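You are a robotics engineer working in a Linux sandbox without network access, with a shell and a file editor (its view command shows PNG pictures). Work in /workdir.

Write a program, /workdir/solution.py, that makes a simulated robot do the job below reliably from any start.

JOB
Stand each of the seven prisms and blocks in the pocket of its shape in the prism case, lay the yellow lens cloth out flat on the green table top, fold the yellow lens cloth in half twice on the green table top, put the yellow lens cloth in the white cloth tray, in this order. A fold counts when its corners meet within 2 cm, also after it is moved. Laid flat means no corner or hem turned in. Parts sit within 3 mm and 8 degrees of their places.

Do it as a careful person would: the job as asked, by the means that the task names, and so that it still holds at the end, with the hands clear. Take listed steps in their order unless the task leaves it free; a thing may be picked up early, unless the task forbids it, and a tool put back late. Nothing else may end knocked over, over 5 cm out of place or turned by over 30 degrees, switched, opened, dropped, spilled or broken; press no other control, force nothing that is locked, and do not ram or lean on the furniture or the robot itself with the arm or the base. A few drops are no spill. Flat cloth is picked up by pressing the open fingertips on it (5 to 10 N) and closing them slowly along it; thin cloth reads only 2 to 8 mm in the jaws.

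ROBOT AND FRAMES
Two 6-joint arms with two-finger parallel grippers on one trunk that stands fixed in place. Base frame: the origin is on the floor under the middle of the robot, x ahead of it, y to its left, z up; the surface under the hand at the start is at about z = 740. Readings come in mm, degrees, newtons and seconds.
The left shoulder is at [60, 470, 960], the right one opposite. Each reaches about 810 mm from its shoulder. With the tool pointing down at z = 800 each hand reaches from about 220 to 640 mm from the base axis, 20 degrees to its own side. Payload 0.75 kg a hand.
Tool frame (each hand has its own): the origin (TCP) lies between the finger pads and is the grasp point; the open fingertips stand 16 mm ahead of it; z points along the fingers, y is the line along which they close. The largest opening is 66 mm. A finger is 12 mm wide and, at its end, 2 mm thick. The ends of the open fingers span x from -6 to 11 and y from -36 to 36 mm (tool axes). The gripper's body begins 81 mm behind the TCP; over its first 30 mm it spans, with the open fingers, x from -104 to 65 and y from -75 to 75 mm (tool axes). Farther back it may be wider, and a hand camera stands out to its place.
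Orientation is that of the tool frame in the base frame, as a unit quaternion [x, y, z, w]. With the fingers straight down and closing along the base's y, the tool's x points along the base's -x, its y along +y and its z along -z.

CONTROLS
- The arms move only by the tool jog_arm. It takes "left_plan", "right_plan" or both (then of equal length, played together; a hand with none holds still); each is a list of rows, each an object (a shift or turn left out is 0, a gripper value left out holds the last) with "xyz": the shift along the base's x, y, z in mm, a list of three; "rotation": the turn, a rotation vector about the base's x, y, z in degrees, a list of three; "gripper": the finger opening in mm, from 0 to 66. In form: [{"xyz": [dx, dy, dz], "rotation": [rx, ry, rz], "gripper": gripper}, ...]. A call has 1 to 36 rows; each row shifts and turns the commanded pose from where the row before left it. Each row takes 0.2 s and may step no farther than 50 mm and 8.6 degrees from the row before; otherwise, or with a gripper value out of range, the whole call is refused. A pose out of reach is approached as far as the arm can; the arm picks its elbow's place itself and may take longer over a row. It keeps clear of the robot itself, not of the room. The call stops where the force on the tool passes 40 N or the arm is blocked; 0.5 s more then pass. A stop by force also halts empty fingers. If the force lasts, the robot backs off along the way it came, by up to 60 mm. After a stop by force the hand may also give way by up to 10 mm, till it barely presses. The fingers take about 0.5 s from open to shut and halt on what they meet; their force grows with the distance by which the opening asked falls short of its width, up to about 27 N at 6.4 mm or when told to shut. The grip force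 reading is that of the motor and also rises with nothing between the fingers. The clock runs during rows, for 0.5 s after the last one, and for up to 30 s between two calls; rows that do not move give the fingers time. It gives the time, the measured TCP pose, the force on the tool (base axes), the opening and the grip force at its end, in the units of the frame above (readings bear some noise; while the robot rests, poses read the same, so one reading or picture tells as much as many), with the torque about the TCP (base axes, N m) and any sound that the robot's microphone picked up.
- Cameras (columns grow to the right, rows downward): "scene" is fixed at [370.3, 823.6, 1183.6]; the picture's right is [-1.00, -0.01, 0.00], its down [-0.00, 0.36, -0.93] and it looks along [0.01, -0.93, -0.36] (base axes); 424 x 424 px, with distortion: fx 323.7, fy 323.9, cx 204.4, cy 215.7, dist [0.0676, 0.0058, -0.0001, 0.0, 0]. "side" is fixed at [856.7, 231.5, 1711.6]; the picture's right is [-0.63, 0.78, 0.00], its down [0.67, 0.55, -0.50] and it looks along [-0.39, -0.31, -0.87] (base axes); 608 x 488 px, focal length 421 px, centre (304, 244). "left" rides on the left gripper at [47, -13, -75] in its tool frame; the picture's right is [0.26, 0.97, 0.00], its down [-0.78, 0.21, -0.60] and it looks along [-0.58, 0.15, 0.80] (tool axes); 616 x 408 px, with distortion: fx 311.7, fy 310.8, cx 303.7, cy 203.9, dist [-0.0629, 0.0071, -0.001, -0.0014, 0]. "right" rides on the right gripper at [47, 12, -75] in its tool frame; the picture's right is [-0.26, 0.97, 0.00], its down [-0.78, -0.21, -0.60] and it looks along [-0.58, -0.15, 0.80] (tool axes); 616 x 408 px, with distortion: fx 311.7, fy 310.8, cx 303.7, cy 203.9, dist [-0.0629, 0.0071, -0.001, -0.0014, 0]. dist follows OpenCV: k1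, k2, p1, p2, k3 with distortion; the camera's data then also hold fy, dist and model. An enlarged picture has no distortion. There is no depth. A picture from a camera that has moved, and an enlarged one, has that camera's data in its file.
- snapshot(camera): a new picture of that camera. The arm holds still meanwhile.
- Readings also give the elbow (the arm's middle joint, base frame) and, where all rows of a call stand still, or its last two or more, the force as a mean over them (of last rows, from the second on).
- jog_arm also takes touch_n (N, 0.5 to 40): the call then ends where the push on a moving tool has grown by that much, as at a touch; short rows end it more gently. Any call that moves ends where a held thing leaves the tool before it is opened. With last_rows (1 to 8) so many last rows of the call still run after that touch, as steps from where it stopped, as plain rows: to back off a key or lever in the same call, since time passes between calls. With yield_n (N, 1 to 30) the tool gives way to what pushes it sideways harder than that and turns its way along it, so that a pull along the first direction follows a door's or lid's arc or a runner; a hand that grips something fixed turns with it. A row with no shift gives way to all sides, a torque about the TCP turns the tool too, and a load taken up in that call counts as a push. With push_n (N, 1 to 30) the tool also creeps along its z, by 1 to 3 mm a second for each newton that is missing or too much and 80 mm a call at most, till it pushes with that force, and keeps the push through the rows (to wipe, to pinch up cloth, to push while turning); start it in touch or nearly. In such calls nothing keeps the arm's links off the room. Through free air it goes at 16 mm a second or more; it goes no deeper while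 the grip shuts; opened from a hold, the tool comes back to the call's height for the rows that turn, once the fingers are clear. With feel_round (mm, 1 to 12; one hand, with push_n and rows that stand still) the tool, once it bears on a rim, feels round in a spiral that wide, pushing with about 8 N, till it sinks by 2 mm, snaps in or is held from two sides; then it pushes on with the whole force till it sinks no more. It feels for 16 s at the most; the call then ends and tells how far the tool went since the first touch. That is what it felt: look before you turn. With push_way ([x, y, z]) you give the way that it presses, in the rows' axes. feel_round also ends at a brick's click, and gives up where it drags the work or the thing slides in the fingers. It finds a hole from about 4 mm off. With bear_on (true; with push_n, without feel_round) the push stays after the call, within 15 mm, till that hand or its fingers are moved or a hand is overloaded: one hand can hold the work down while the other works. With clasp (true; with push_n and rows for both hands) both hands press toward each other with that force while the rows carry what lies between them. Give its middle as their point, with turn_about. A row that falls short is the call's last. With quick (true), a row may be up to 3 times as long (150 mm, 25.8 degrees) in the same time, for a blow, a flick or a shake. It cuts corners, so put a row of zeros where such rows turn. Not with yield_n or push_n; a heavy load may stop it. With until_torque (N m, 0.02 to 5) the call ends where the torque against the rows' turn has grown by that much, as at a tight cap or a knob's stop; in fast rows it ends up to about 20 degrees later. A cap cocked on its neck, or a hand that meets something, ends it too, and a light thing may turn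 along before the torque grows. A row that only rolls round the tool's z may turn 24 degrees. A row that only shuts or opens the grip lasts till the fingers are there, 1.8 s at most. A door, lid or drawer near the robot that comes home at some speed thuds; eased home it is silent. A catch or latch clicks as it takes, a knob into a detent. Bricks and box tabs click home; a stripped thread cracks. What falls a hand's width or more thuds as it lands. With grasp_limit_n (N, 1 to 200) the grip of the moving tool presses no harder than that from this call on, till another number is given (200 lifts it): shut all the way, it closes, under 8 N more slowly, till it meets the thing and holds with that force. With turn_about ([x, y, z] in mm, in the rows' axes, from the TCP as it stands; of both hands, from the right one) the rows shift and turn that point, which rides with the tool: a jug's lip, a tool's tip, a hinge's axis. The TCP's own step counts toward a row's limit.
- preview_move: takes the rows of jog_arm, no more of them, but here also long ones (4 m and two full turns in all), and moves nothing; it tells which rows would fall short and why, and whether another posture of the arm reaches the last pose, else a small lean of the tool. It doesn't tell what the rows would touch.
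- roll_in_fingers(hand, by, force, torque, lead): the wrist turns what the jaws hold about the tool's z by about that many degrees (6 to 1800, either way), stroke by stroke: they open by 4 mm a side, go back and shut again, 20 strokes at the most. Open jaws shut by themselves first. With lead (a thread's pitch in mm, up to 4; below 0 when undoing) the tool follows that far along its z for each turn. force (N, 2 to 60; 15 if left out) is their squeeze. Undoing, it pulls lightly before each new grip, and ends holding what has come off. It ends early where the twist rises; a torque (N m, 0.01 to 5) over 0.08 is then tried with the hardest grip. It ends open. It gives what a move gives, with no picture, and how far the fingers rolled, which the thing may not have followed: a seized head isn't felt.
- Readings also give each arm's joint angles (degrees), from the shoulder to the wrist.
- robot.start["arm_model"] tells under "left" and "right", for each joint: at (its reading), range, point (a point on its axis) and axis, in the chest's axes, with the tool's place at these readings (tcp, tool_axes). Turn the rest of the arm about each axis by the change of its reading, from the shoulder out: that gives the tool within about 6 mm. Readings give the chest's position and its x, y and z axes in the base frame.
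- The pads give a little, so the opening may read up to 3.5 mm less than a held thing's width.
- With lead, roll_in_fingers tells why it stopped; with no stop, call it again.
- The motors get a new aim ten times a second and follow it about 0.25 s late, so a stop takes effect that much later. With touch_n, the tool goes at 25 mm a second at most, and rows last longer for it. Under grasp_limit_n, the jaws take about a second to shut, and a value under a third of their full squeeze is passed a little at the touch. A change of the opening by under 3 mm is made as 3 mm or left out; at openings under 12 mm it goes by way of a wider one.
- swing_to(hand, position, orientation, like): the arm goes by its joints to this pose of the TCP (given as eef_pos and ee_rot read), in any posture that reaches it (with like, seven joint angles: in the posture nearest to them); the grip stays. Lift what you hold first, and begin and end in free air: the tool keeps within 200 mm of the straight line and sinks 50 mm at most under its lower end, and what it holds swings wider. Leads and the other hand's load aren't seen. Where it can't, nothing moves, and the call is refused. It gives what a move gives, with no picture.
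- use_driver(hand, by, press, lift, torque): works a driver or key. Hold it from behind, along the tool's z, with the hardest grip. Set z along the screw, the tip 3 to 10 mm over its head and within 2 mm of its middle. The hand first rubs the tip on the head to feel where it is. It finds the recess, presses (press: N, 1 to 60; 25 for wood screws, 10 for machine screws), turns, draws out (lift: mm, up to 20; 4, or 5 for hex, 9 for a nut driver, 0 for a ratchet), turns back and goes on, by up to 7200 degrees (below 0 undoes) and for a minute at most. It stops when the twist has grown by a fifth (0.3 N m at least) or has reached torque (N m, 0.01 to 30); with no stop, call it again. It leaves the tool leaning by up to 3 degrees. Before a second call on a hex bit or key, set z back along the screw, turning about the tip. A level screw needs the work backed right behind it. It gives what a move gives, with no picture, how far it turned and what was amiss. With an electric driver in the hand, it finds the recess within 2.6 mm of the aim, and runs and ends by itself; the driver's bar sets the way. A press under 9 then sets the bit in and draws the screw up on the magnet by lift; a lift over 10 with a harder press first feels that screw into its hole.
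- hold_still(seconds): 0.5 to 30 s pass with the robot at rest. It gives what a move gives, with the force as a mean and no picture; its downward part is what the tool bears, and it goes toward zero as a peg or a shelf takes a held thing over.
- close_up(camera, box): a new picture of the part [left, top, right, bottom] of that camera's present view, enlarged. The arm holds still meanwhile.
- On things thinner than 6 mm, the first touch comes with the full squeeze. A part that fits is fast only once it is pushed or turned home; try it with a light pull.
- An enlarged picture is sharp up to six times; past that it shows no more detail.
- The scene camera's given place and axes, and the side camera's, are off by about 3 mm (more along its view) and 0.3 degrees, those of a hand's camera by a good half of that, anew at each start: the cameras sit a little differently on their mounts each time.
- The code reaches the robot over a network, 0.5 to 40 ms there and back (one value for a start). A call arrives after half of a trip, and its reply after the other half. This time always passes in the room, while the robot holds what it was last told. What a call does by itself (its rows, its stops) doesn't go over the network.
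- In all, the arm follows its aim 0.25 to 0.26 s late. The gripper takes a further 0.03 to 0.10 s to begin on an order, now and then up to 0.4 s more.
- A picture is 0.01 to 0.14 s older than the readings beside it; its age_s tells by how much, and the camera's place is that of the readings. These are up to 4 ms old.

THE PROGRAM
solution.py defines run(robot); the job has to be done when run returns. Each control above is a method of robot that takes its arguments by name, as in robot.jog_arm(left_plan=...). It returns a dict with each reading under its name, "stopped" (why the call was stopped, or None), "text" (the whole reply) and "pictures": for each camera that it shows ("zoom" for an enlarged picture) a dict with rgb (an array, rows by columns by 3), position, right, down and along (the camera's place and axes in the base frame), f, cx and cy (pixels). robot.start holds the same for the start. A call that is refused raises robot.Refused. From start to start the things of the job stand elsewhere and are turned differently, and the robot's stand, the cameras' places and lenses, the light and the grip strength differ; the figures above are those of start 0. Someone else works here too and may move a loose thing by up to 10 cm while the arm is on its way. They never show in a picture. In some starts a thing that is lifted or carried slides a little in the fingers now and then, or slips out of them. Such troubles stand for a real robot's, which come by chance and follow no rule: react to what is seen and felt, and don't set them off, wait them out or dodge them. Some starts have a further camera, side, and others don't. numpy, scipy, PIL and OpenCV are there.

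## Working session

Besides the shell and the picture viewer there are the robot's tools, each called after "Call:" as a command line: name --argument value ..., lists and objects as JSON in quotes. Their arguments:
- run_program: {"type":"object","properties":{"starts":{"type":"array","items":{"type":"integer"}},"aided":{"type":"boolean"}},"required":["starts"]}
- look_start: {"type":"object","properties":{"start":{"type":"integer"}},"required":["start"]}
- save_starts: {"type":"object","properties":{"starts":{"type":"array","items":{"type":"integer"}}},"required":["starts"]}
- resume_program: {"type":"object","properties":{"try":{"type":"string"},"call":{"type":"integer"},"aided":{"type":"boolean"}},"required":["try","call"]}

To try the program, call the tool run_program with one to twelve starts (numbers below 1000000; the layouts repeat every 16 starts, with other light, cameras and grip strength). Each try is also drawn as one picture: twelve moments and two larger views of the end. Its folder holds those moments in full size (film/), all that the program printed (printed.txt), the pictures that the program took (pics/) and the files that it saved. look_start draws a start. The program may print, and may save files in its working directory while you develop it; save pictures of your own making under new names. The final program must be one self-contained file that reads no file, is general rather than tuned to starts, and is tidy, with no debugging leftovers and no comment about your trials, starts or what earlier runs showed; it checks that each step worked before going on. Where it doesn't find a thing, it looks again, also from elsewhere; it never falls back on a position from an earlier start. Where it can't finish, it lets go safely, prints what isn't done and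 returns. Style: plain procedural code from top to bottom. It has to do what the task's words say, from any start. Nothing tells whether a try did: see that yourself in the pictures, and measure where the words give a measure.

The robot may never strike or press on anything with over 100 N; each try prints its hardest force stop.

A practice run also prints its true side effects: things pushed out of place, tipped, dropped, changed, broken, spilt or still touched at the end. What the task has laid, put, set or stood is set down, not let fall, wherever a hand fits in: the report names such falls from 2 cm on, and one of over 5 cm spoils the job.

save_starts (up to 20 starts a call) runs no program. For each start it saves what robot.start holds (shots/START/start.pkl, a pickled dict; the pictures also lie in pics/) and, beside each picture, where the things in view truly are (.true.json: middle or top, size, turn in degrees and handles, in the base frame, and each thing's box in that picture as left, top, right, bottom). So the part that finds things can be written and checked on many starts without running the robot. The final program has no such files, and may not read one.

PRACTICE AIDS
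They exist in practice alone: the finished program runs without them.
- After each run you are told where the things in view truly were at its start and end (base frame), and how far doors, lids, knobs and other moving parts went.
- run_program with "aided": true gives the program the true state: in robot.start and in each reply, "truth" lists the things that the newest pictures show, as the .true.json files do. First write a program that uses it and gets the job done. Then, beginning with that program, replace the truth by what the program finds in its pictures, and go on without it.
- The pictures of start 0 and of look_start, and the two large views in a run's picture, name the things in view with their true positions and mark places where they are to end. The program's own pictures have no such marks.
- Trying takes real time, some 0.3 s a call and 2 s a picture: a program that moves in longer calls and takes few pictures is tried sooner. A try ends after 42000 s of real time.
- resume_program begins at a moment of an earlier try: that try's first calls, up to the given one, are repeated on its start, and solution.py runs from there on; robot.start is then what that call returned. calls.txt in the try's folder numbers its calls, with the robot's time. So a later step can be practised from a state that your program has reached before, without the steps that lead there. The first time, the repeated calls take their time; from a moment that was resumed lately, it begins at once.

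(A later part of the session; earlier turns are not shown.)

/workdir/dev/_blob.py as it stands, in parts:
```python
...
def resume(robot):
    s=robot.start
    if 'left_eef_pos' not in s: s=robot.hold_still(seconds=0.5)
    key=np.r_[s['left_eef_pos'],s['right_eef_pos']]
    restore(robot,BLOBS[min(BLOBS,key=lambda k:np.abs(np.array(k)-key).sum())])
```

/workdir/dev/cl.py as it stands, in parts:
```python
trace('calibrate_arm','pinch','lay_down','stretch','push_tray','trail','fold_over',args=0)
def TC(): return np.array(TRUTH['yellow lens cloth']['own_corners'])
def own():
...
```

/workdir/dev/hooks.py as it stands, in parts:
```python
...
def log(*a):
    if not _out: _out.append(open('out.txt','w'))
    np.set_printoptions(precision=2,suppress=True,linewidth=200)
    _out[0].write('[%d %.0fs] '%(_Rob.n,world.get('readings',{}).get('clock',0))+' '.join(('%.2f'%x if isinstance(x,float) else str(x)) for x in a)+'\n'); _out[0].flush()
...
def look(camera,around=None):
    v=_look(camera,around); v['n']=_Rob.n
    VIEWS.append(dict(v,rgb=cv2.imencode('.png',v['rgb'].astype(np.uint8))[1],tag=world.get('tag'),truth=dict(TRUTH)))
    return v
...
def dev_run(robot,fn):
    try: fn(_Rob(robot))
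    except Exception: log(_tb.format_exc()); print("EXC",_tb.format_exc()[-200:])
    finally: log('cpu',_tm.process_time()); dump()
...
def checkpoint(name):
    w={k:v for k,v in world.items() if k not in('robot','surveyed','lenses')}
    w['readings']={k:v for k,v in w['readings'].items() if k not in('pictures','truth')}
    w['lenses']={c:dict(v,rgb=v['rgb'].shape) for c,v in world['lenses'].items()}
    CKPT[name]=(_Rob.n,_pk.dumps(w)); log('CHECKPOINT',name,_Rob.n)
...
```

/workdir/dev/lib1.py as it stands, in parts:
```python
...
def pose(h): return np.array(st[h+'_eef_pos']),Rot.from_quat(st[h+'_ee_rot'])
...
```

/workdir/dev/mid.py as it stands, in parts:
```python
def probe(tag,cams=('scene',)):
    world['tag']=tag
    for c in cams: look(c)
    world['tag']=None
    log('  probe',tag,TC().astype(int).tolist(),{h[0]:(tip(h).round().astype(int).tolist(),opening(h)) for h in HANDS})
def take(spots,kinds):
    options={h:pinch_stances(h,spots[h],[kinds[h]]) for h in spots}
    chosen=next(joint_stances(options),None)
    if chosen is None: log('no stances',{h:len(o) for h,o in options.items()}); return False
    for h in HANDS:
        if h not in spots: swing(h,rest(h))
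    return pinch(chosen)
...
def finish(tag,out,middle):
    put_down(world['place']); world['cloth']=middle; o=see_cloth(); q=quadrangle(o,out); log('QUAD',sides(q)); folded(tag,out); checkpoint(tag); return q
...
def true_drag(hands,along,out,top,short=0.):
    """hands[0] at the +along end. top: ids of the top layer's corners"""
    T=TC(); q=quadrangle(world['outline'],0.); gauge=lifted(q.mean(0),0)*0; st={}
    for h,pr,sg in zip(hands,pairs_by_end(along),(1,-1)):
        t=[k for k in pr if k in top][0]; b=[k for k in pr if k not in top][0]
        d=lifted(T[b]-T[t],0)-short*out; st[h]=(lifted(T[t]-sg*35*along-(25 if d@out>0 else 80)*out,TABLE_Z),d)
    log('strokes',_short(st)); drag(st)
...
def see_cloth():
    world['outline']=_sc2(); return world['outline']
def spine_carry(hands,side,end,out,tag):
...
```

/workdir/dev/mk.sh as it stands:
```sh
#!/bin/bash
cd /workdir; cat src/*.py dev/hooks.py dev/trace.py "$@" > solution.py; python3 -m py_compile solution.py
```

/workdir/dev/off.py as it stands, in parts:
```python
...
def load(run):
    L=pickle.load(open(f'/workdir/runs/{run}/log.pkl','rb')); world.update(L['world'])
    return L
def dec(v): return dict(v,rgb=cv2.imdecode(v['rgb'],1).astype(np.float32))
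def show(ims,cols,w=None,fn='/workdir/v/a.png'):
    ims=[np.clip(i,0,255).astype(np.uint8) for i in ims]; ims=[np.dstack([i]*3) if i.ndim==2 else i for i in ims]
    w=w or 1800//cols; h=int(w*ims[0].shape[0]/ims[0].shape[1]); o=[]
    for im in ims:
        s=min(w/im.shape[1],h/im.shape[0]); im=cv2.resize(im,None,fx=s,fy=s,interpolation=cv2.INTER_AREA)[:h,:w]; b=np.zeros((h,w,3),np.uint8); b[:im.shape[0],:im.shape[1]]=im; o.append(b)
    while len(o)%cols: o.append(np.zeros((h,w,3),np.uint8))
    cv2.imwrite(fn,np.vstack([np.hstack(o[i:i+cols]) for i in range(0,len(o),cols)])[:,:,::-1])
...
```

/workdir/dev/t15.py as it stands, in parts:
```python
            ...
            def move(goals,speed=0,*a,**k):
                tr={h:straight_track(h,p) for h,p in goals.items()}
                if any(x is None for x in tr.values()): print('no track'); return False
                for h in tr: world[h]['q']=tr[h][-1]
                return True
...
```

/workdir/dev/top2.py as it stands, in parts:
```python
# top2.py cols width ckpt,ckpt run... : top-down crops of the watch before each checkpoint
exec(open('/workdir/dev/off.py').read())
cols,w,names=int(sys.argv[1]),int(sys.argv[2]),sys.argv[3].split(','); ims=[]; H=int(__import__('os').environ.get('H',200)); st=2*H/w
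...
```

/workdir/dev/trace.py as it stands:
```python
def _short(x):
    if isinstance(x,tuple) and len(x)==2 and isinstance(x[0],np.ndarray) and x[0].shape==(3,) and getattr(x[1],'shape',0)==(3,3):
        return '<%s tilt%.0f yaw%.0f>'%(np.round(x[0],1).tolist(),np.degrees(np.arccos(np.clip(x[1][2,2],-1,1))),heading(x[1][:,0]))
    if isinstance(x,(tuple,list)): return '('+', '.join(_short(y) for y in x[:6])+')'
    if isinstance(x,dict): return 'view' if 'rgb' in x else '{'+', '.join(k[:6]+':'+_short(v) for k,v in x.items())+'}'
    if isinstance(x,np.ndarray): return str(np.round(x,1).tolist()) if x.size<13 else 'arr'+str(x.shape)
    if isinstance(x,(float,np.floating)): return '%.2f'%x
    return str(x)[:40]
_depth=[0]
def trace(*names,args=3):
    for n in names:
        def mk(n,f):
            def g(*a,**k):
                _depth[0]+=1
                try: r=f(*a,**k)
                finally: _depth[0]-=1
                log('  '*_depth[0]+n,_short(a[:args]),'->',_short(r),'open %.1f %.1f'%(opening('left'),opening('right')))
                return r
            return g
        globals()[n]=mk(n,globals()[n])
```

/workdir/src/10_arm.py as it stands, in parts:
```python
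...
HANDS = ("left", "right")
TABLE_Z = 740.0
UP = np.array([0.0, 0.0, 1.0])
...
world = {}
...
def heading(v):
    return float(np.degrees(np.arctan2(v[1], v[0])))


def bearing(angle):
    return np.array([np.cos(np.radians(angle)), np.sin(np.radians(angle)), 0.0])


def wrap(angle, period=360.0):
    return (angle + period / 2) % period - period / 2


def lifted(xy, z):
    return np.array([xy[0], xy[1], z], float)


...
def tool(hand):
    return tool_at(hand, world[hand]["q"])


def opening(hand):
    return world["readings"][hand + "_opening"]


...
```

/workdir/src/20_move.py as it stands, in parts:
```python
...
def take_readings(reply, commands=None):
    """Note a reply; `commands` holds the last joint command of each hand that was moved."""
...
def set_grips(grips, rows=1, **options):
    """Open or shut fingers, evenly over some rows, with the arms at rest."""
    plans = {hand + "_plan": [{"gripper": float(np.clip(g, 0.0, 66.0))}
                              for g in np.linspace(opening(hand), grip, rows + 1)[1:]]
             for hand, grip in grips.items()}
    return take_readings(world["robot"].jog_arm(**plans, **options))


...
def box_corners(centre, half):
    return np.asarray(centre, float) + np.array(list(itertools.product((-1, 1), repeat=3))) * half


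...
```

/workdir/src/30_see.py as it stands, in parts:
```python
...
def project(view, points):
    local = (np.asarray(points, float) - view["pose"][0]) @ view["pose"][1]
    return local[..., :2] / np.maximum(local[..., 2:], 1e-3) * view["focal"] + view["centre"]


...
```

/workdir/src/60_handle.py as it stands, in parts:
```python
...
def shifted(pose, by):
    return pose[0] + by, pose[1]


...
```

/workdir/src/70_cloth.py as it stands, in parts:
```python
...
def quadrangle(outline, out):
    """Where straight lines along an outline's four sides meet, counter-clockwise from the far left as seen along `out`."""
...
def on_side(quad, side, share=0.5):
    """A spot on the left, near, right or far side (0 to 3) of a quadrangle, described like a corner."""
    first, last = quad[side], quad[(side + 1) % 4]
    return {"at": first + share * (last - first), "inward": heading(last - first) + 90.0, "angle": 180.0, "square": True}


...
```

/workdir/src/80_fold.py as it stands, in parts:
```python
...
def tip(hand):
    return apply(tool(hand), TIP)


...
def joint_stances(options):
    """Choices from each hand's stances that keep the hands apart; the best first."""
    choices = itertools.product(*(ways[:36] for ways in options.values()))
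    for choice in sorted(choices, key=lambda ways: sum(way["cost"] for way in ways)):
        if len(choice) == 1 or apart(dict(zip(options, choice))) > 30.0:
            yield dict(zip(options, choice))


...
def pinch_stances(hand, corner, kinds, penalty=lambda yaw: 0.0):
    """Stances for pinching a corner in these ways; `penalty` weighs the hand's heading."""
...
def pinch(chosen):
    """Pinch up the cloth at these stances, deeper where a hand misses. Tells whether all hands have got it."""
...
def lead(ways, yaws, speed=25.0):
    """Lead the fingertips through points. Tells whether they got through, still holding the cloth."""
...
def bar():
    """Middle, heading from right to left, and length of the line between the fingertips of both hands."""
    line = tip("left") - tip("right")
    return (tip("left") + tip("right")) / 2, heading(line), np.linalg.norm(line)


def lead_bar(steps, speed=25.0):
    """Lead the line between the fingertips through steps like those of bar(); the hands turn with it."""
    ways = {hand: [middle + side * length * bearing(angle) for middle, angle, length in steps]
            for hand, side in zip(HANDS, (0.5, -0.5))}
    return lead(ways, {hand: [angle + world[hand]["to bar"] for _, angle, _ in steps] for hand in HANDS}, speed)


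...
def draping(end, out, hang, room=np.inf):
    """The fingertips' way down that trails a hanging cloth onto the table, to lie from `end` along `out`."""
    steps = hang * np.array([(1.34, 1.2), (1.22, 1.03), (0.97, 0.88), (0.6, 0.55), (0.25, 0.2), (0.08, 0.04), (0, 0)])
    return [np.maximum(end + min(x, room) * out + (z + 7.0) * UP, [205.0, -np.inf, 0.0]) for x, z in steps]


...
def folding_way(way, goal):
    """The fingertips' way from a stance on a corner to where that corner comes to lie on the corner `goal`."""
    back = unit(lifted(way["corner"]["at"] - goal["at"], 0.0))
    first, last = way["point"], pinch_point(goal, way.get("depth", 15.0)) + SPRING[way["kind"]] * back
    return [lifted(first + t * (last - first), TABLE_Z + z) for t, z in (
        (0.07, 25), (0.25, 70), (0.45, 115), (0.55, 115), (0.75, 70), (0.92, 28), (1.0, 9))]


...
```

```bash
cd /workdir; cat > dev/lg.sh <<'E'
#!/bin/bash
cd /workdir; for r in "$@"; do echo "== $r"; grep -vE "inspect|CHECK|stretch|SEE|pinch \(\)|cpu" runs/$r/out.txt | cut -c1-230 | sed -E 's/\.0+\b//g; s/np.float64//g; s/; the commanded pose.*//; s/\], \[/|/g'; done
E
chmod +x dev/lg.sh; r=$(ls runs | tail -1); dev/lg.sh $r; H=170 python3 dev/top2.py 6 300 fold1,drag,fold2,carry1,carry2,carry3 $r
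```

```text
== 045_start37
[89 164s] QUAD [287. 283. 285. 293.]
[89 164s] no stances {'left': 6, 'right': 2}
[91 164s]   probe pinched [[254, -148, 741|255, 143, 741|544, 146, 754|546, -133, 751]] {'l': ([275, 160, 1125], 65.5), 'r': ([275, -160, 1129], 65.9)}
[94 166s] QUAD [287. 283. 286. 293.]
[94 166s] RES fold1 max 413 plan 413 []
[94 166s] strokes {right:([511, -158, 740|-2, 279, 0]), left:([289, -173, 740|1, 291, 0])}
[97 167s] QUAD [287. 283. 285. 291.]
[97 167s] RES drag max 413 plan 413 []
[105 181s] PINCH l scrape 11 off 0 lean -30 ang 90 k1 d7 z0 new open 1.50
[105 181s] PINCH r scrape 11 off 0 lean 15 ang 90 k0 d5 z0 new open 0
[113 194s] PINCH r scrape 15 off 0 lean 15 ang 90 k0 d6 z0 new open 1.90
[118 202s]  HELD {'l': ([516, 140, 749], 1.5, [(1, [8, 9, 1]), (2, [52, 13, -3])]), 'r': ([515, -125, 750], 1.7, [(0, [9, 4, 8]), (3, [51, 1, 0])])}
[120 215s] fold_over () -> True open 23.9 24.4
[123 220s] QUAD [139. 291. 145. 288.]
[123 220s] RES fold2 max 287 plan 287 ['2/1: +49 +19 +2', '3/0: +59 +5 -14']
[131 235s] PINCH r spine 13 off 0 lean 15 ang 180 k0 d164 z24 used open 2.70
[132 235s]   probe pinched [[493, -126, 760|507, 131, 743|553, 159, 743|557, -130, 751]] {'l': ([342, 470, 1008], 65.9), 'r': ([447, 11, 741], 2.7)}
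[132 235s] RES pinched max 292 plan 291 ['2/1: +46 +28 +0', '3/0: +64 -4 -9']
[133 240s] trail () -> True open 65.9 2.3
[134 240s]  HELD {'r': ([404, -65, 742], 2.3, [])}
[139 247s] QUAD [158. 169.  86. 219.]
[139 247s] RES carry1 max 214 plan 214 ['2/1: +54 -24 -13', '3/0: +73 -7 -8']
[147 261s] PINCH l spine 13 off 0 lean 30 ang 180 k1 d117 z13 used open 2.30
[147 261s] PINCH r spine 13 off 0 lean 0 ang 180 k0 d18 z9 used open 2.70
[149 261s]   probe pinched [[470, -142, 759|457, 31, 754|520, 29, 741|527, -157, 750]] {'l': ([428, -34, 747], 2.3), 'r': ([479, -130, 740], 2.7)}
[149 261s] RES pinched max 201 plan 201 ['2/1: +63 -2 -13', '3/0: +57 -15 -9']
[151 269s] lay_down () -> 108.50 open 2.1 2.5
[153 269s]  HELD {'l': ([404, 32, 748], 2.1, []), 'r': ([401, -72, 747], 2.5, [(0, [-11, -12, 14]), (3, [36, -24, -0])])}
[158 278s] QUAD [198. 332. 129.  78.]
[158 278s] RES carry2 max 206 plan 206 ['3/0: +63 -2 -6']
[166 292s] PINCH r spine 13 off 0 lean 15 ang 180 k1 d94 z17 used open 5
[167 292s]   probe pinched [[374, -95, 747|476, 103, 761|521, -12, 749|438, -100, 746]] {'l': ([347, 472, 1007], 65.7), 'r': ([425, 38, 742], 5)}
[167 292s] RES pinched max 223 plan 223 ['3/0: +64 -5 -1']
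[168 298s] trail () -> True open 65.7 2.1
[169 298s]  HELD {'r': ([403, -65, 743], 2.1, [])}
[174 304s] QUAD [148. 212.   3. 254.]
[174 304s] RES carry3 max 213 plan 213 ['3/0: +24 +49 -20']
```

View /workdir/v/a.png

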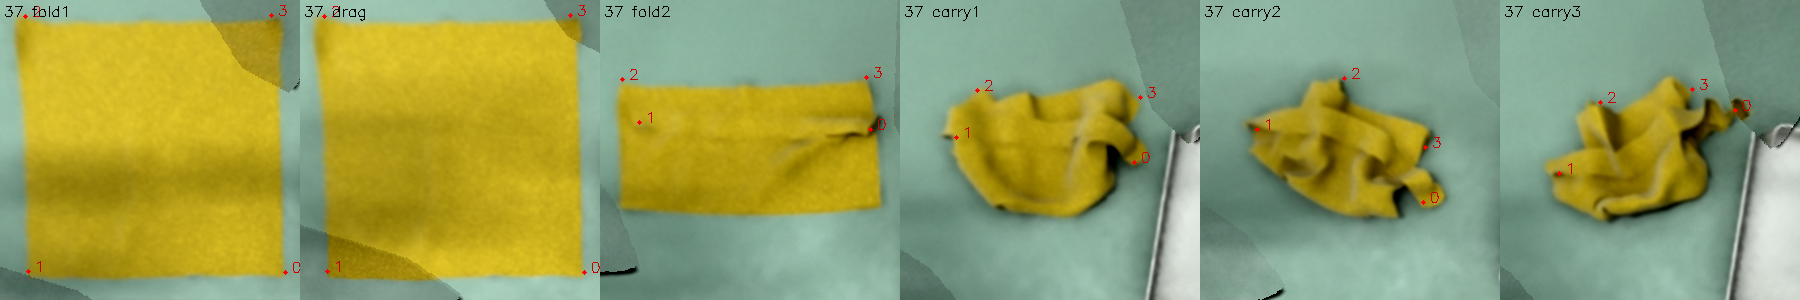

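```bash
cd /workdir && cat >> dev/mid.py <<'E'
FILM=[None]
def film(tag,cam='scene'):
    world['tag']='film:'+tag; look(cam,FILM[0]); world['tag']=None
    log('  film',tag,TC().astype(int).tolist(),{h[0]:(tip(h).round().astype(int).tolist(),opening(h)) for h in HANDS})
E
cat > dev/fl.py <<'E'
# fl.py run cols width [crop y0 y1 fractions]: film frames
exec(open('/workdir/dev/off.py').read())
L=load(sys.argv[1]); ims=[]; a,b=(float(sys.argv[4]),float(sys.argv[5])) if len(sys.argv)>5 else (0,1)
for v in L['views']:
    if str(v['tag']).startswith('film:') and (len(sys.argv)<7 or int(sys.argv[6])<=v['n']<=int(sys.argv[7])):
        d=dec(v); im=d['rgb']; im=np.ascontiguousarray((im*170/np.percentile(im,85)).clip(0,255).astype(np.uint8))
        for k,p in enumerate(v['truth']['yellow lens cloth']['own_corners']):
            u=project(d,np.array(p,float))
            if np.abs(u).max()<3000: cv2.circle(im,(int(u[0]),int(u[1])),2,(255,0,0),-1)
        im=np.ascontiguousarray(im[int(a*len(im)):int(b*len(im))]); cv2.putText(im,'%d %s'%(v['n'],v['tag'][5:]),(3,20),0,.7,(255,0,255),2); ims.append(im)
show(ims,int(sys.argv[2]),int(sys.argv[3]))
E
cat > dev/e43.py <<'E'
def main(robot):
    resume(robot); place=world['place']; out=heading(place[1][:,0]); q=quadrangle(see_cloth(),out)
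    C=[dict(at=p,inward=out+a,angle=90.) for p,a in zip(q,(225,315,45,135))]
    FILM[0]=box_corners([410,100,790],[175,50,50])
    moved,goals=dict(left=C[1],right=C[2]),dict(left=C[0],right=C[3])
    chosen=next(joint_stances({h:pinch_stances(h,moved[h],['scrape'],lambda y:2*abs(wrap(y-90,180))) for h in HANDS}))
    log({h:(w['yaw'],w['lean']) for h,w in chosen.items()})
    pinch(chosen); film('pinched')
    W={h:folding_way(chosen[h],goals[h]) for h in HANDS}
    for k in range(7):
        lead({h:W[h][k:k+1] for h in HANDS},{h:[chosen[h]['yaw']] for h in HANDS},18.); film('way%d'%k)
    set_grips({h:24. for h in HANDS},3); film('opened')
    take_readings(robot.hold_still(seconds=2.)); film('waited')
    move({h:[shifted(tool(h),12*UP-12*tool(h)[1][:,2])] for h in HANDS},10.); film('up1')
    move({h:[shifted(tool(h),13*UP-13*tool(h)[1][:,2])] for h in HANDS},10.); film('up2')
    see_cloth(); film('end'); take_readings(robot.hold_still(seconds=5.)); film('end2'); checkpoint('strip')
def run(robot): dev_run(robot,main)
E
dev/mk.sh dev/_blob.py dev/cl.py dev/mid.py dev/e43.py
```

```text
(no output)
```

Call:
resume_program --try "042_start37" --call 86 --aided true

```text
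start 37: the program ran to its end; ended at 227 s after 47 calls; force stops 0; side effects: optics tray was pushed out of place; picture: runs/046_start37/film.png
truly, at the start (base frame, mm): prism case middle [575.0, 342.0, 749.0], turned 96.0 degrees; triangular prism middle [302.0, 299.0, 761.0], turned -60.0 degrees; half round block middle [307.0, 475.0, 761.0], turned -98.0 degrees; right angle prism middle [348.0, 543.0, 758.0], turned 105.0 degrees; oblong block middle [300.0, 366.0, 761.0], turned -161.0 degrees; round rod lens middle [375.0, 251.0, 753.0], turned -180.0 degrees; splitter cube middle [413.0, 430.0, 758.0], turned -81.0 degrees; trapezoid prism middle [366.0, 344.0, 761.0], turned -5.0 degrees; yellow lens cloth middle [595.0, -212.0, 760.0], its own corners [[570.0, -127.0, 741.0], [598.0, -208.0, 740.0], [661.0, -331.0, 741.0], [571.0, -242.0, 765.0]], 19% lying open; green table top top [635.0, 350.0, 740.0], turned -90.0 degrees; white cloth tray inside top [394.0, -195.0, 743.0], turned -98.0 degrees; black pad middle [335.0, 400.0, 743.0], turned -90.0 degrees; white cloth tray middle [394.0, -195.0, 752.0], turned -98.0 degrees
truly, at the end (base frame, mm): prism case middle [575.0, 342.0, 749.0], turned 96.0 degrees; triangular prism middle [302.0, 299.0, 761.0], turned -60.0 degrees; half round block middle [307.0, 475.0, 761.0], turned -98.0 degrees; right angle prism middle [348.0, 543.0, 758.0], turned 105.0 degrees; oblong block middle [300.0, 366.0, 761.0], turned -161.0 degrees; round rod lens middle [375.0, 251.0, 753.0], turned -180.0 degrees; splitter cube middle [413.0, 430.0, 758.0], turned -81.0 degrees; trapezoid prism middle [366.0, 344.0, 761.0], turned -5.0 degrees; yellow lens cloth middle [499.0, 33.0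, 743.0], its own corners [[521.0, -109.0, 748.0], [522.0, 164.0, 748.0], [581.0, 161.0, 745.0], [543.0, -114.0, 743.0]], 45% lying open; green table top top [635.0, 350.0, 740.0], turned -90.0 degrees; white cloth tray inside top [376.0, -301.0, 743.0], turned -99.0 degrees; white cloth tray middle [376.0, -301.0, 752.0], turned -99.0 degrees
```

```bash
cd /workdir; r=$(ls runs | tail -1); dev/lg.sh $r; python3 dev/fl.py $r 4 440 0.15 0.85
```

```text
== 046_start37
[89 164s] {'left': (60, -30), 'right': (105, 40)}
[96 178s] PINCH l scrape 11 off 15 lean -30 ang 90 k1 d7 z0 new open 0
[96 178s] PINCH r scrape 11 off -30 lean 40 ang 90 k0 d5 z0 new open 1.70
[104 191s] PINCH l scrape 15 off 15 lean -30 ang 90 k1 d7 z0 new open 2.10
[105 191s]   film pinched [[289, -135, 740|299, 107, 740|544, 146, 754|545, -134, 751]] {'l': ([293, 103, 742], 2.1), 'r': ([277, -127, 745], 1.7)}
[107 194s]   film way0 [[286, -153, 769|287, 129, 759|542, 149, 753|545, -128, 751]] {'l': ([284, 122, 763], 1.9), 'r': ([274, -139, 761], 1.7)}
[109 196s]   film way1 [[334, -151, 818|333, 133, 806|546, 150, 754|541, -127, 751]] {'l': ([330, 126, 810], 1.9), 'r': ([322, -137, 811], 1.7)}
[111 198s]   film way2 [[388, -150, 861|383, 137, 850|554, 150, 754|535, -125, 751]] {'l': ([381, 130, 854], 1.9), 'r': ([377, -136, 853], 1.7)}
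[113 200s]   film way3 [[417, -148, 862|411, 140, 852|559, 150, 754|533, -124, 751]] {'l': ([408, 133, 856], 1.9), 'r': ([405, -135, 854], 1.7)}
[115 202s]   film way4 [[471, -146, 817|462, 144, 806|566, 151, 754|531, -122, 751]] {'l': ([459, 136, 810], 1.9), 'r': ([458, -132, 810], 1.7)}
[117 204s]   film way5 [[519, -144, 777|505, 145, 765|566, 152, 754|532, -125, 746]] {'l': ([502, 138, 769], 1.9), 'r': ([507, -131, 768], 1.7)}
[119 205s]   film way6 [[541, -144, 757|526, 148, 747|570, 155, 754|539, -122, 740]] {'l': ([523, 140, 751], 1.9), 'r': ([529, -130, 750], 1.7)}
[121 212s]   film opened [[521, -109, 748|524, 161, 744|581, 161, 744|543, -114, 743]] {'l': ([530, 154, 748], 23.5), 'r': ([538, -141, 748], 24.4)}
[123 214s]   film waited [[521, -109, 748|524, 161, 744|581, 161, 744|543, -114, 743]] {'l': ([530, 154, 748], 23.5), 'r': ([538, -141, 748], 24.4)}
[125 216s]   film up1 [[521, -109, 748|522, 164, 748|581, 161, 745|543, -114, 743]] {'l': ([531, 151, 775], 23.5), 'r': ([539, -143, 773], 24.4)}
[127 218s]   film up2 [[521, -109, 748|522, 164, 748|581, 161, 745|543, -114, 743]] {'l': ([530, 149, 802], 23.5), 'r': ([541, -144, 800], 24.4)}
[131 221s]   film end [[521, -109, 748|522, 164, 748|581, 161, 745|543, -114, 743]] {'l': ([311, 100, 1132], 65.9), 'r': ([280, -159, 1129], 65.9)}
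[133 227s]   film end2 [[521, -109, 748|522, 164, 748|581, 161, 745|543, -114, 743]] {'l': ([311, 100, 1132], 65.9), 'r': ([280, -159, 1129], 65.9)}
```

View /workdir/v/a.png

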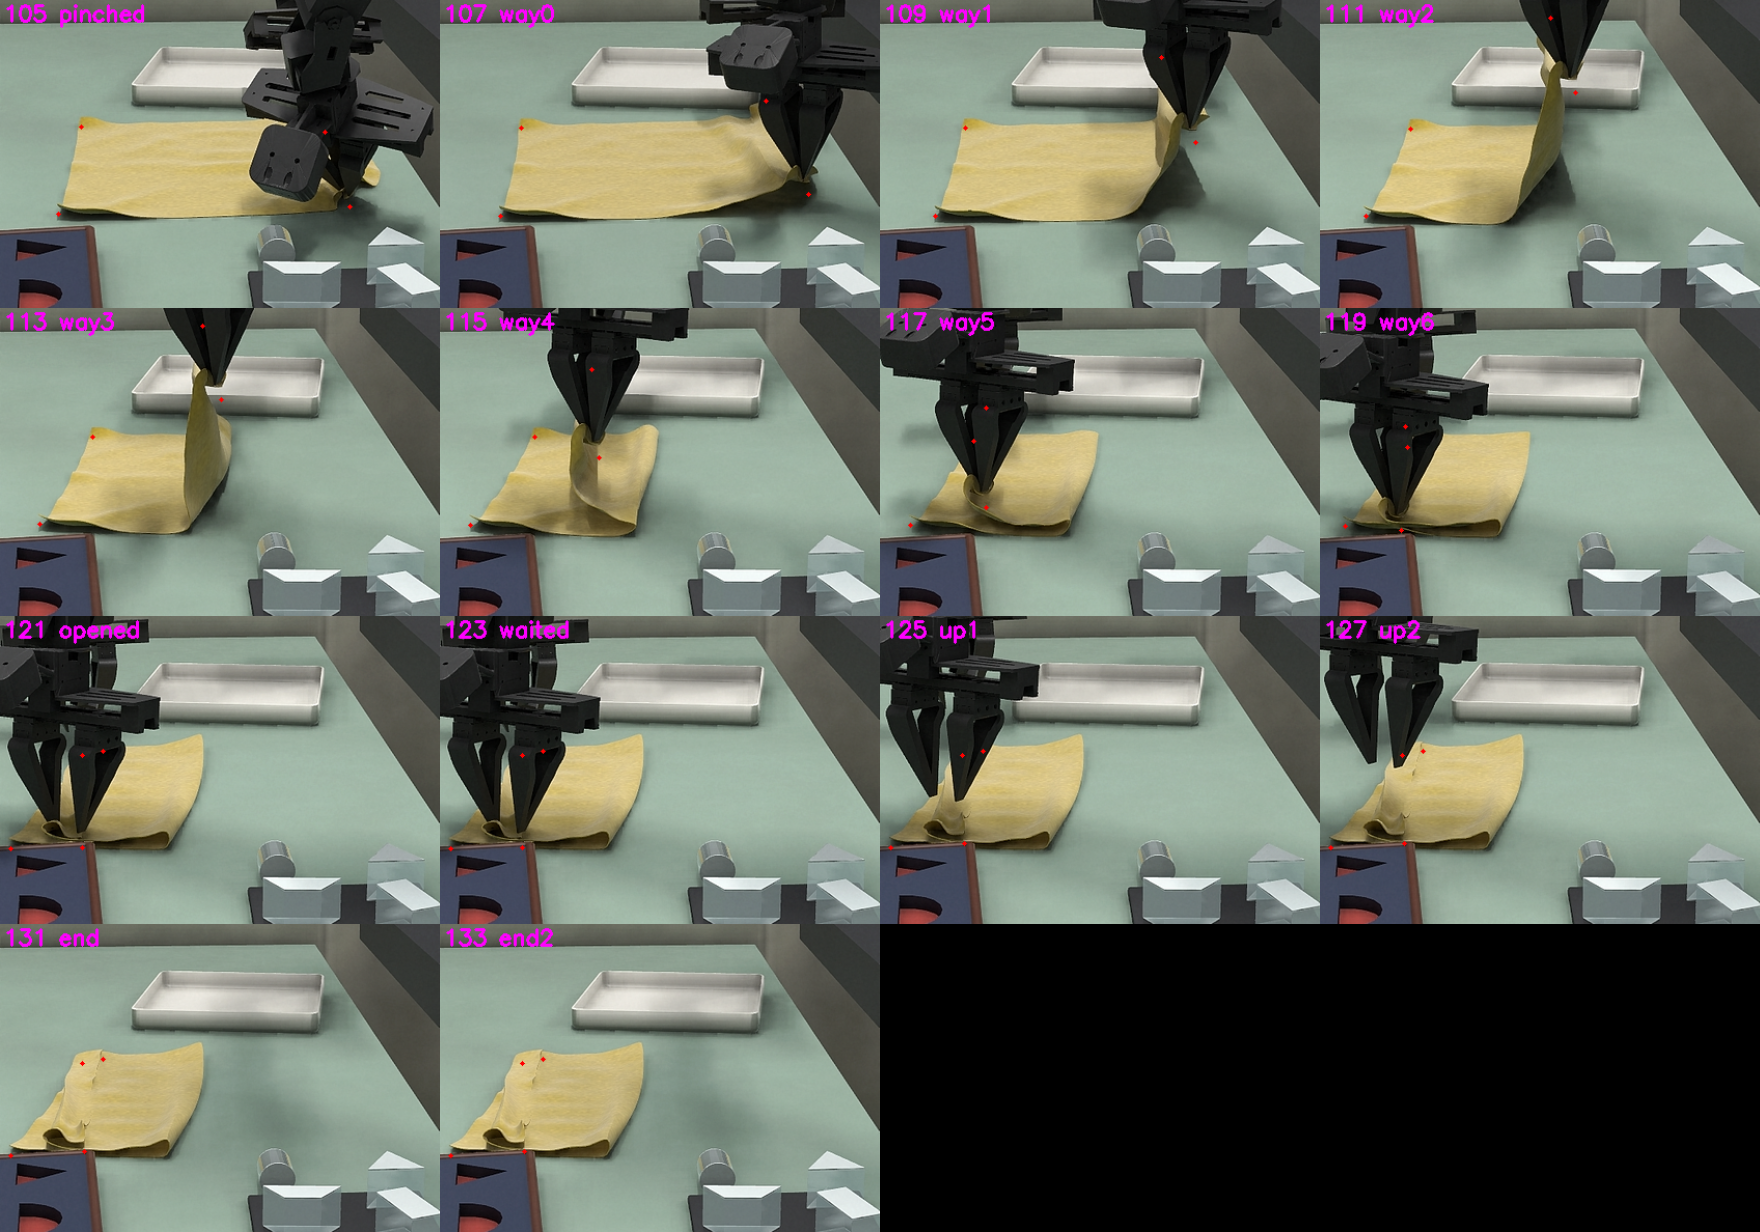

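```bash
cd /workdir && cat >> dev/mid.py <<'E'
def lay_filmed(end,out,across,hang,slack=1.,marks=()):
    (middle,angle,length),way=bar(),draping(end,out,hang)
    for h in HANDS: world[h]['to bar']=world[h]['stance']['yaw']-angle
    top=lifted(end+0.7*hang*out,way[0][2])
    steps=[(lifted(middle+t*(top-middle),TABLE_Z+z*(top[2]-TABLE_Z)),angle+t*wrap(across-angle),length-slack) for t,z in ((0.,.15),(.05,.4),(.2,.7),(.45,.9),(.7,1.),(1.,1.))]+[(p,across,length-slack) for p in way]
    cuts=[0]+list(marks)+[len(steps)]
    for a,b in zip(cuts,cuts[1:]):
        if not lead_bar(steps[a:b]): return False
        if marks: film('step%d'%b); log({h:(round(world[h]['stance']['yaw']-world[h]['to bar']-steps[b-1][1]),world[h]['stance']['lean']) for h in HANDS})
    return True
def top_ids(across,out):
    m,a,l=bar(); s=(TC()-m)@bearing(a-90); return list(np.flatnonzero(s*(bearing(across-90)@out)<0))
E
cat > dev/e44.py <<'E'
def main(robot):
    resume(robot); ex,ey=np.eye(3)[:2]; q=quadrangle(see_cloth(),0.)
    FILM[0]=box_corners([420,20,810],[175,50,70])
    if not take(dict(left=on_side(q,0),right=on_side(q,2)),dict(left='pleat',right='pleat')): return
    film('pinched'); top=top_ids(180.,ey); log('top',top)
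    end=np.array([425.,-95,740])
    if not lay_filmed(end,ey,180.,140.,1.,(2,7,9,11)): return
    q=finish('fold1',0.,end+70*ey); film('fold1')
    true_drag(('right','left'),ex,ey,top,8.); q=finish('drag',0.,end+70*ey); film('drag')
    a,b=on_side(q,0),on_side(q,2); a['at']=a['at']-7*bearing(a['inward'])[:2]; a['fixed']=True
    global sharpened
    sharpened=lambda c,v:c
    if not take(dict(left=a,right=b),dict(left='pleat',right='pleat')): return
    probe('pinched',HANDS); film('pinched2'); end=lifted(q.mean(0),TABLE_Z)-50*ex
    if not lay_filmed(end,ex,90.,140.,1.,(1,2,7,9,11)): return
    q=finish('fold2',0.,end+70*ex); film('fold2')
    spine_carry(['right'],1,np.array([380.,-60,740]),ex,'carry1'); film('carry1')
def run(robot): dev_run(robot,main)
E
dev/mk.sh dev/_blob.py dev/cl.py dev/mid.py dev/e44.py
```

```text
(no output)
```

Call:
resume_program --try "042_start37" --call 86 --aided true

```text
start 37: the program ran to its end; ended at 301 s after 96 calls; force stops 3, the hardest at 40 N; side effects: optics tray was pushed out of place; picture: runs/047_start37/film.png
truly, at the start (base frame, mm): prism case middle [575.0, 342.0, 749.0], turned 96.0 degrees; triangular prism middle [302.0, 299.0, 761.0], turned -60.0 degrees; half round block middle [307.0, 475.0, 761.0], turned -98.0 degrees; right angle prism middle [348.0, 543.0, 758.0], turned 105.0 degrees; oblong block middle [300.0, 366.0, 761.0], turned -161.0 degrees; round rod lens middle [375.0, 251.0, 753.0], turned -180.0 degrees; splitter cube middle [413.0, 430.0, 758.0], turned -81.0 degrees; trapezoid prism middle [366.0, 344.0, 761.0], turned -5.0 degrees; yellow lens cloth middle [595.0, -212.0, 760.0], its own corners [[570.0, -127.0, 741.0], [598.0, -208.0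, 740.0], [661.0, -331.0, 741.0], [571.0, -242.0, 765.0]], 19% lying open; green table top top [635.0, 350.0, 740.0], turned -90.0 degrees; white cloth tray inside top [394.0, -195.0, 743.0], turned -98.0 degrees; black pad middle [335.0, 400.0, 743.0], turned -90.0 degrees; white cloth tray middle [394.0, -195.0, 752.0], turned -98.0 degrees
truly, at the end (base frame, mm): prism case middle [575.0, 342.0, 749.0], turned 96.0 degrees; triangular prism middle [302.0, 299.0, 761.0], turned -60.0 degrees; half round block middle [307.0, 475.0, 761.0], turned -98.0 degrees; right angle prism middle [348.0, 543.0, 758.0], turned 105.0 degrees; oblong block middle [300.0, 366.0, 761.0], turned -161.0 degrees; round rod lens middle [375.0, 251.0, 753.0], turned -180.0 degrees; splitter cube middle [413.0, 430.0, 758.0], turned -81.0 degrees; trapezoid prism middle [366.0, 344.0, 761.0], turned -5.0 degrees; yellow lens cloth middle [439.0, -66.0, 750.0], its own corners [[560.0, -98.0, 741.0], [461.0, -59.0, 741.0], [425.0, 2.0, 747.0], [458.0, 24.0, 741.0]], 25% lying open; green table top top [635.0, 350.0, 740.0], turned -90.0 degrees; white cloth tray inside top [376.0, -301.0, 743.0], turned -99.0 degrees; white cloth tray middle [376.0, -301.0, 752.0], turned -99.0 degrees
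```

```bash
cd /workdir; r=$(ls runs | tail -1); dev/lg.sh $r; python3 dev/fl.py $r 5 360 0.15 0.85
```

```text
== 047_start37
[97 181s] PINCH l pleat 13 off -90 lean 0 ang 180 k1 d134 z0 new open 1.90
[97 181s] PINCH r pleat 13 off -90 lean 0 ang 180 k0 d139 z0 new open 1.90
[98 181s]   film pinched [[278, -155, 741|270, 141, 741|530, 152, 745|537, -134, 751]] {'l': ([394, 125, 741], 1.9), 'r': ([398, -127, 739], 1.9)}
[98 181s] top [np.int64(0), np.int64(1)]
[100 183s]   film step2 [[316, -160, 741|283, 132, 741|489, 153, 742|511, -127, 751]] {'l': ([380, 129, 802], 1.9), 'r': ([406, -129, 804], 1.9)}
[100 183s] {'left': (1, 10), 'right': (1, 0)}
[102 188s]   film step7 [[552, 82, 802|309, 86, 780|309, 124, 783|588, 130, 815]] {'l': ([298, 95, 912], 1.9), 'r': ([550, 96, 920], 1.9)}
[102 188s] {'left': (-4, 10), 'right': (-99, 75)}
[104 190s]   film step9 [[549, 20, 759|307, 37, 742|308, 70, 744|588, 76, 768]] {'l': ([301, 44, 874], 1.9), 'r': ([552, 45, 877], 1.9)}
[104 190s] {'left': (1, 10), 'right': (-94, 65)}
[106 192s]   film step11 [[566, 0, 740|299, 45, 741|303, 68, 747|585, 45, 744]] {'l': ([301, -59, 775], 1.9), 'r': ([550, -56, 779], 1.9)}
[106 192s] {'left': (1, 10), 'right': (-94, 30)}
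[108 194s]   film step13 [[567, -28, 741|301, 30, 741|298, 33, 744|584, 17, 744]] {'l': ([304, -97, 749], 1.9), 'r': ([551, -91, 752], 1.9)}
[108 194s] {'left': (-19, 20), 'right': (-89, 30)}
[110 194s]  HELD {'l': ([304, -97, 749], 1.9, []), 'r': ([551, -91, 752], 1.9, [])}
[115 201s] QUAD [289. 145. 263. 141.]
[115 201s] RES fold1 max 286 plan 286 ['2/1: -2 +3 +5', '3/0: +17 +45 +2']
[116 201s]   film fold1 [[567, -28, 741|301, 32, 741|299, 35, 746|584, 17, 743]] {'l': ([302, 130, 1127], 65.7), 'r': ([298, -177, 1127], 65.5)}
[116 201s] strokes {right:([532, -53, 740|17, 37, 0]), left:([336, -48, 740|-2, -5, 0])}
[117 201s] STOPPED jog_arm stopped in row 12 (left hand): the arm was blocked (hand on the other arm)
[123 213s]   lack {'right': [17, 37, 0], 'left': [-2, -5, 0]} [(741.8), (744.3)] [[5, 3.6, 3.4|1.1, -2.5, 6.9]]
[124 213s] STOPPED jog_arm stopped in row 6 (right hand): the force on the tool passed its limit at 40 N (the readings are from after the stop)
[124 215s]   lack {'right': [3.2, 11.6, 0], 'left': [-2.6, -4.3, 0]} [(757.4), (744.1)] [[3.3, 3.1, 0.7|2.4, -5.9, 0.7]]
[125 215s] STOPPED jog_arm stopped in row 5 (right hand): the force on the tool passed its limit at 40 N (the readings are from after the stop)
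[125 216s]   lack {'right': [-4, 4.7, 0], 'left': [-3.9, -2.1, 0]} [(777.5), (744.4)] [[-2.2, -2.1, -1.4|3.8, -7.9, 0.9]]
[128 220s] STOPPED jog_arm stopped in row 7 (right hand): the force on the tool passed its limit at 40 N (the readings are from after the stop) (hand on the other arm); the comm
[132 226s] QUAD [297. 144. 285. 139.]
[132 226s] RES drag max 287 plan 287 ['2/1: -3 +1 +6', '3/0: +2 +45 +5']
[133 226s]   film drag [[576, 2, 741|295, 21, 741|292, 22, 747|578, 47, 746]] {'l': ([312, 130, 1124], 65.7), 'r': ([300, -177, 1131], 65.9)}
[141 248s] EARLY 4.40 1.90
[142 248s] STOPPED jog_arm stopped in row 1 (left hand): the held thing left the tool
[142 249s] PINCH l pleat 13 off -90 lean 15 ang 180 k1 d137 z0 new open 2.90
[142 249s] PINCH r pleat 13 off -90 lean -30 ang 180 k0 d171 z0 new open 1.90
[144 249s]   probe pinched [[583, -12, 741|314, 8, 741|318, 13, 741|571, 38, 746]] {'l': ([435, 23, 744], 2.9), 'r': ([448, -82, 741], 1.9)}
[145 249s]   film pinched2 [[583, -12, 741|314, 8, 741|318, 13, 741|571, 38, 746]] {'l': ([435, 23, 744], 2.9), 'r': ([448, -82, 741], 1.9)}
[147 250s]   film step1 [[584, -13, 741|315, 6, 741|323, 16, 743|565, 37, 746]] {'l': ([436, 20, 773], 2.9), 'r': ([449, -76, 775], 1.9)}
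[147 250s] {'left': (0, 25), 'right': (0, -30)}
[149 252s]   film step2 [[574, -18, 741|337, 2, 741|355, 19, 741|546, 25, 742]] {'l': ([439, 17, 819], 2.9), 'r': ([451, -76, 821], 1.9)}
[149 252s] {'left': (0, 25), 'right': (0, -30)}
[151 255s]   film step7 [[571, -98, 741|514, -67, 741|584, 5, 791|599, 3, 794]] {'l': ([577, 13, 927], 2.9), 'r': ([578, -83, 925], 1.9)}
[151 255s] {'left': (12, 50), 'right': (-23, -30)}
[153 257s]   film step9 [[557, -99, 741|514, -67, 742|524, 1, 745|562, 8, 747]] {'l': ([525, 11, 878], 2.9), 'r': ([525, -82, 879], 1.9)}
[153 257s] {'left': (2, 40), 'right': (-3, -30)}
[155 260s]   film step11 [[551, -98, 741|512, -70, 741|516, 0, 741|561, 10, 744]] {'l': ([420, 16, 778], 2.9), 'r': ([423, -81, 781], 1.9)}
[155 260s] {'left': (-3, 30), 'right': (2, -20)}
[157 262s]   film step13 [[553, -99, 741|494, -77, 740|501, -9, 741|540, -3, 742]] {'l': ([383, 17, 748], 2.9), 'r': ([387, -85, 749], 1.9)}
[157 262s] {'left': (-8, 30), 'right': (2, -10)}
[159 262s]  HELD {'l': ([383, 17, 748], 2.9, []), 'r': ([387, -85, 749], 1.9, [])}
[164 275s] QUAD [133. 117. 201. 209.]
[164 275s] RES fold2 max 104 plan 104 ['1/0: -59 +22 -1', '2/1: +9 +69 +1', '3/2: +42 +3 +2']
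[165 275s]   film fold2 [[553, -99, 741|494, -77, 740|503, -8, 741|545, -5, 743]] {'l': ([296, 167, 1113], 65.9), 'r': ([322, -179, 1128], 65.5)}
[173 290s] PINCH r spine 13 off 0 lean 0 ang 180 k1 d111 z-1 new open 3.10
[174 290s]   probe pinched [[560, -97, 741|498, -73, 741|498, 0, 741|542, 7, 744]] {'l': ([344, 472, 1010], 65.9), 'r': ([425, -32, 741], 3.1)}
[174 290s] RES pinched max 115 plan 115 ['1/0: -62 +24 +0', '2/1: +0 +73 +0', '3/2: +44 +7 +3']
[175 295s] trail () -> True open 65.9 1.9
[176 295s]  HELD {'r': ([387, -64, 745], 1.9, [])}
[181 301s] QUAD [165. 207.  75. 168.]
[181 301s] RES carry1 max 168 plan 168 ['2/1: -36 +61 +6', '3/2: +33 +22 -6']
[182 301s]   film carry1 [[560, -98, 741|461, -59, 741|425, 2, 747|458, 24, 741]] {'l': ([287, 145, 1118], 65.9), 'r': ([303, -202, 1126], 65.9)}
```

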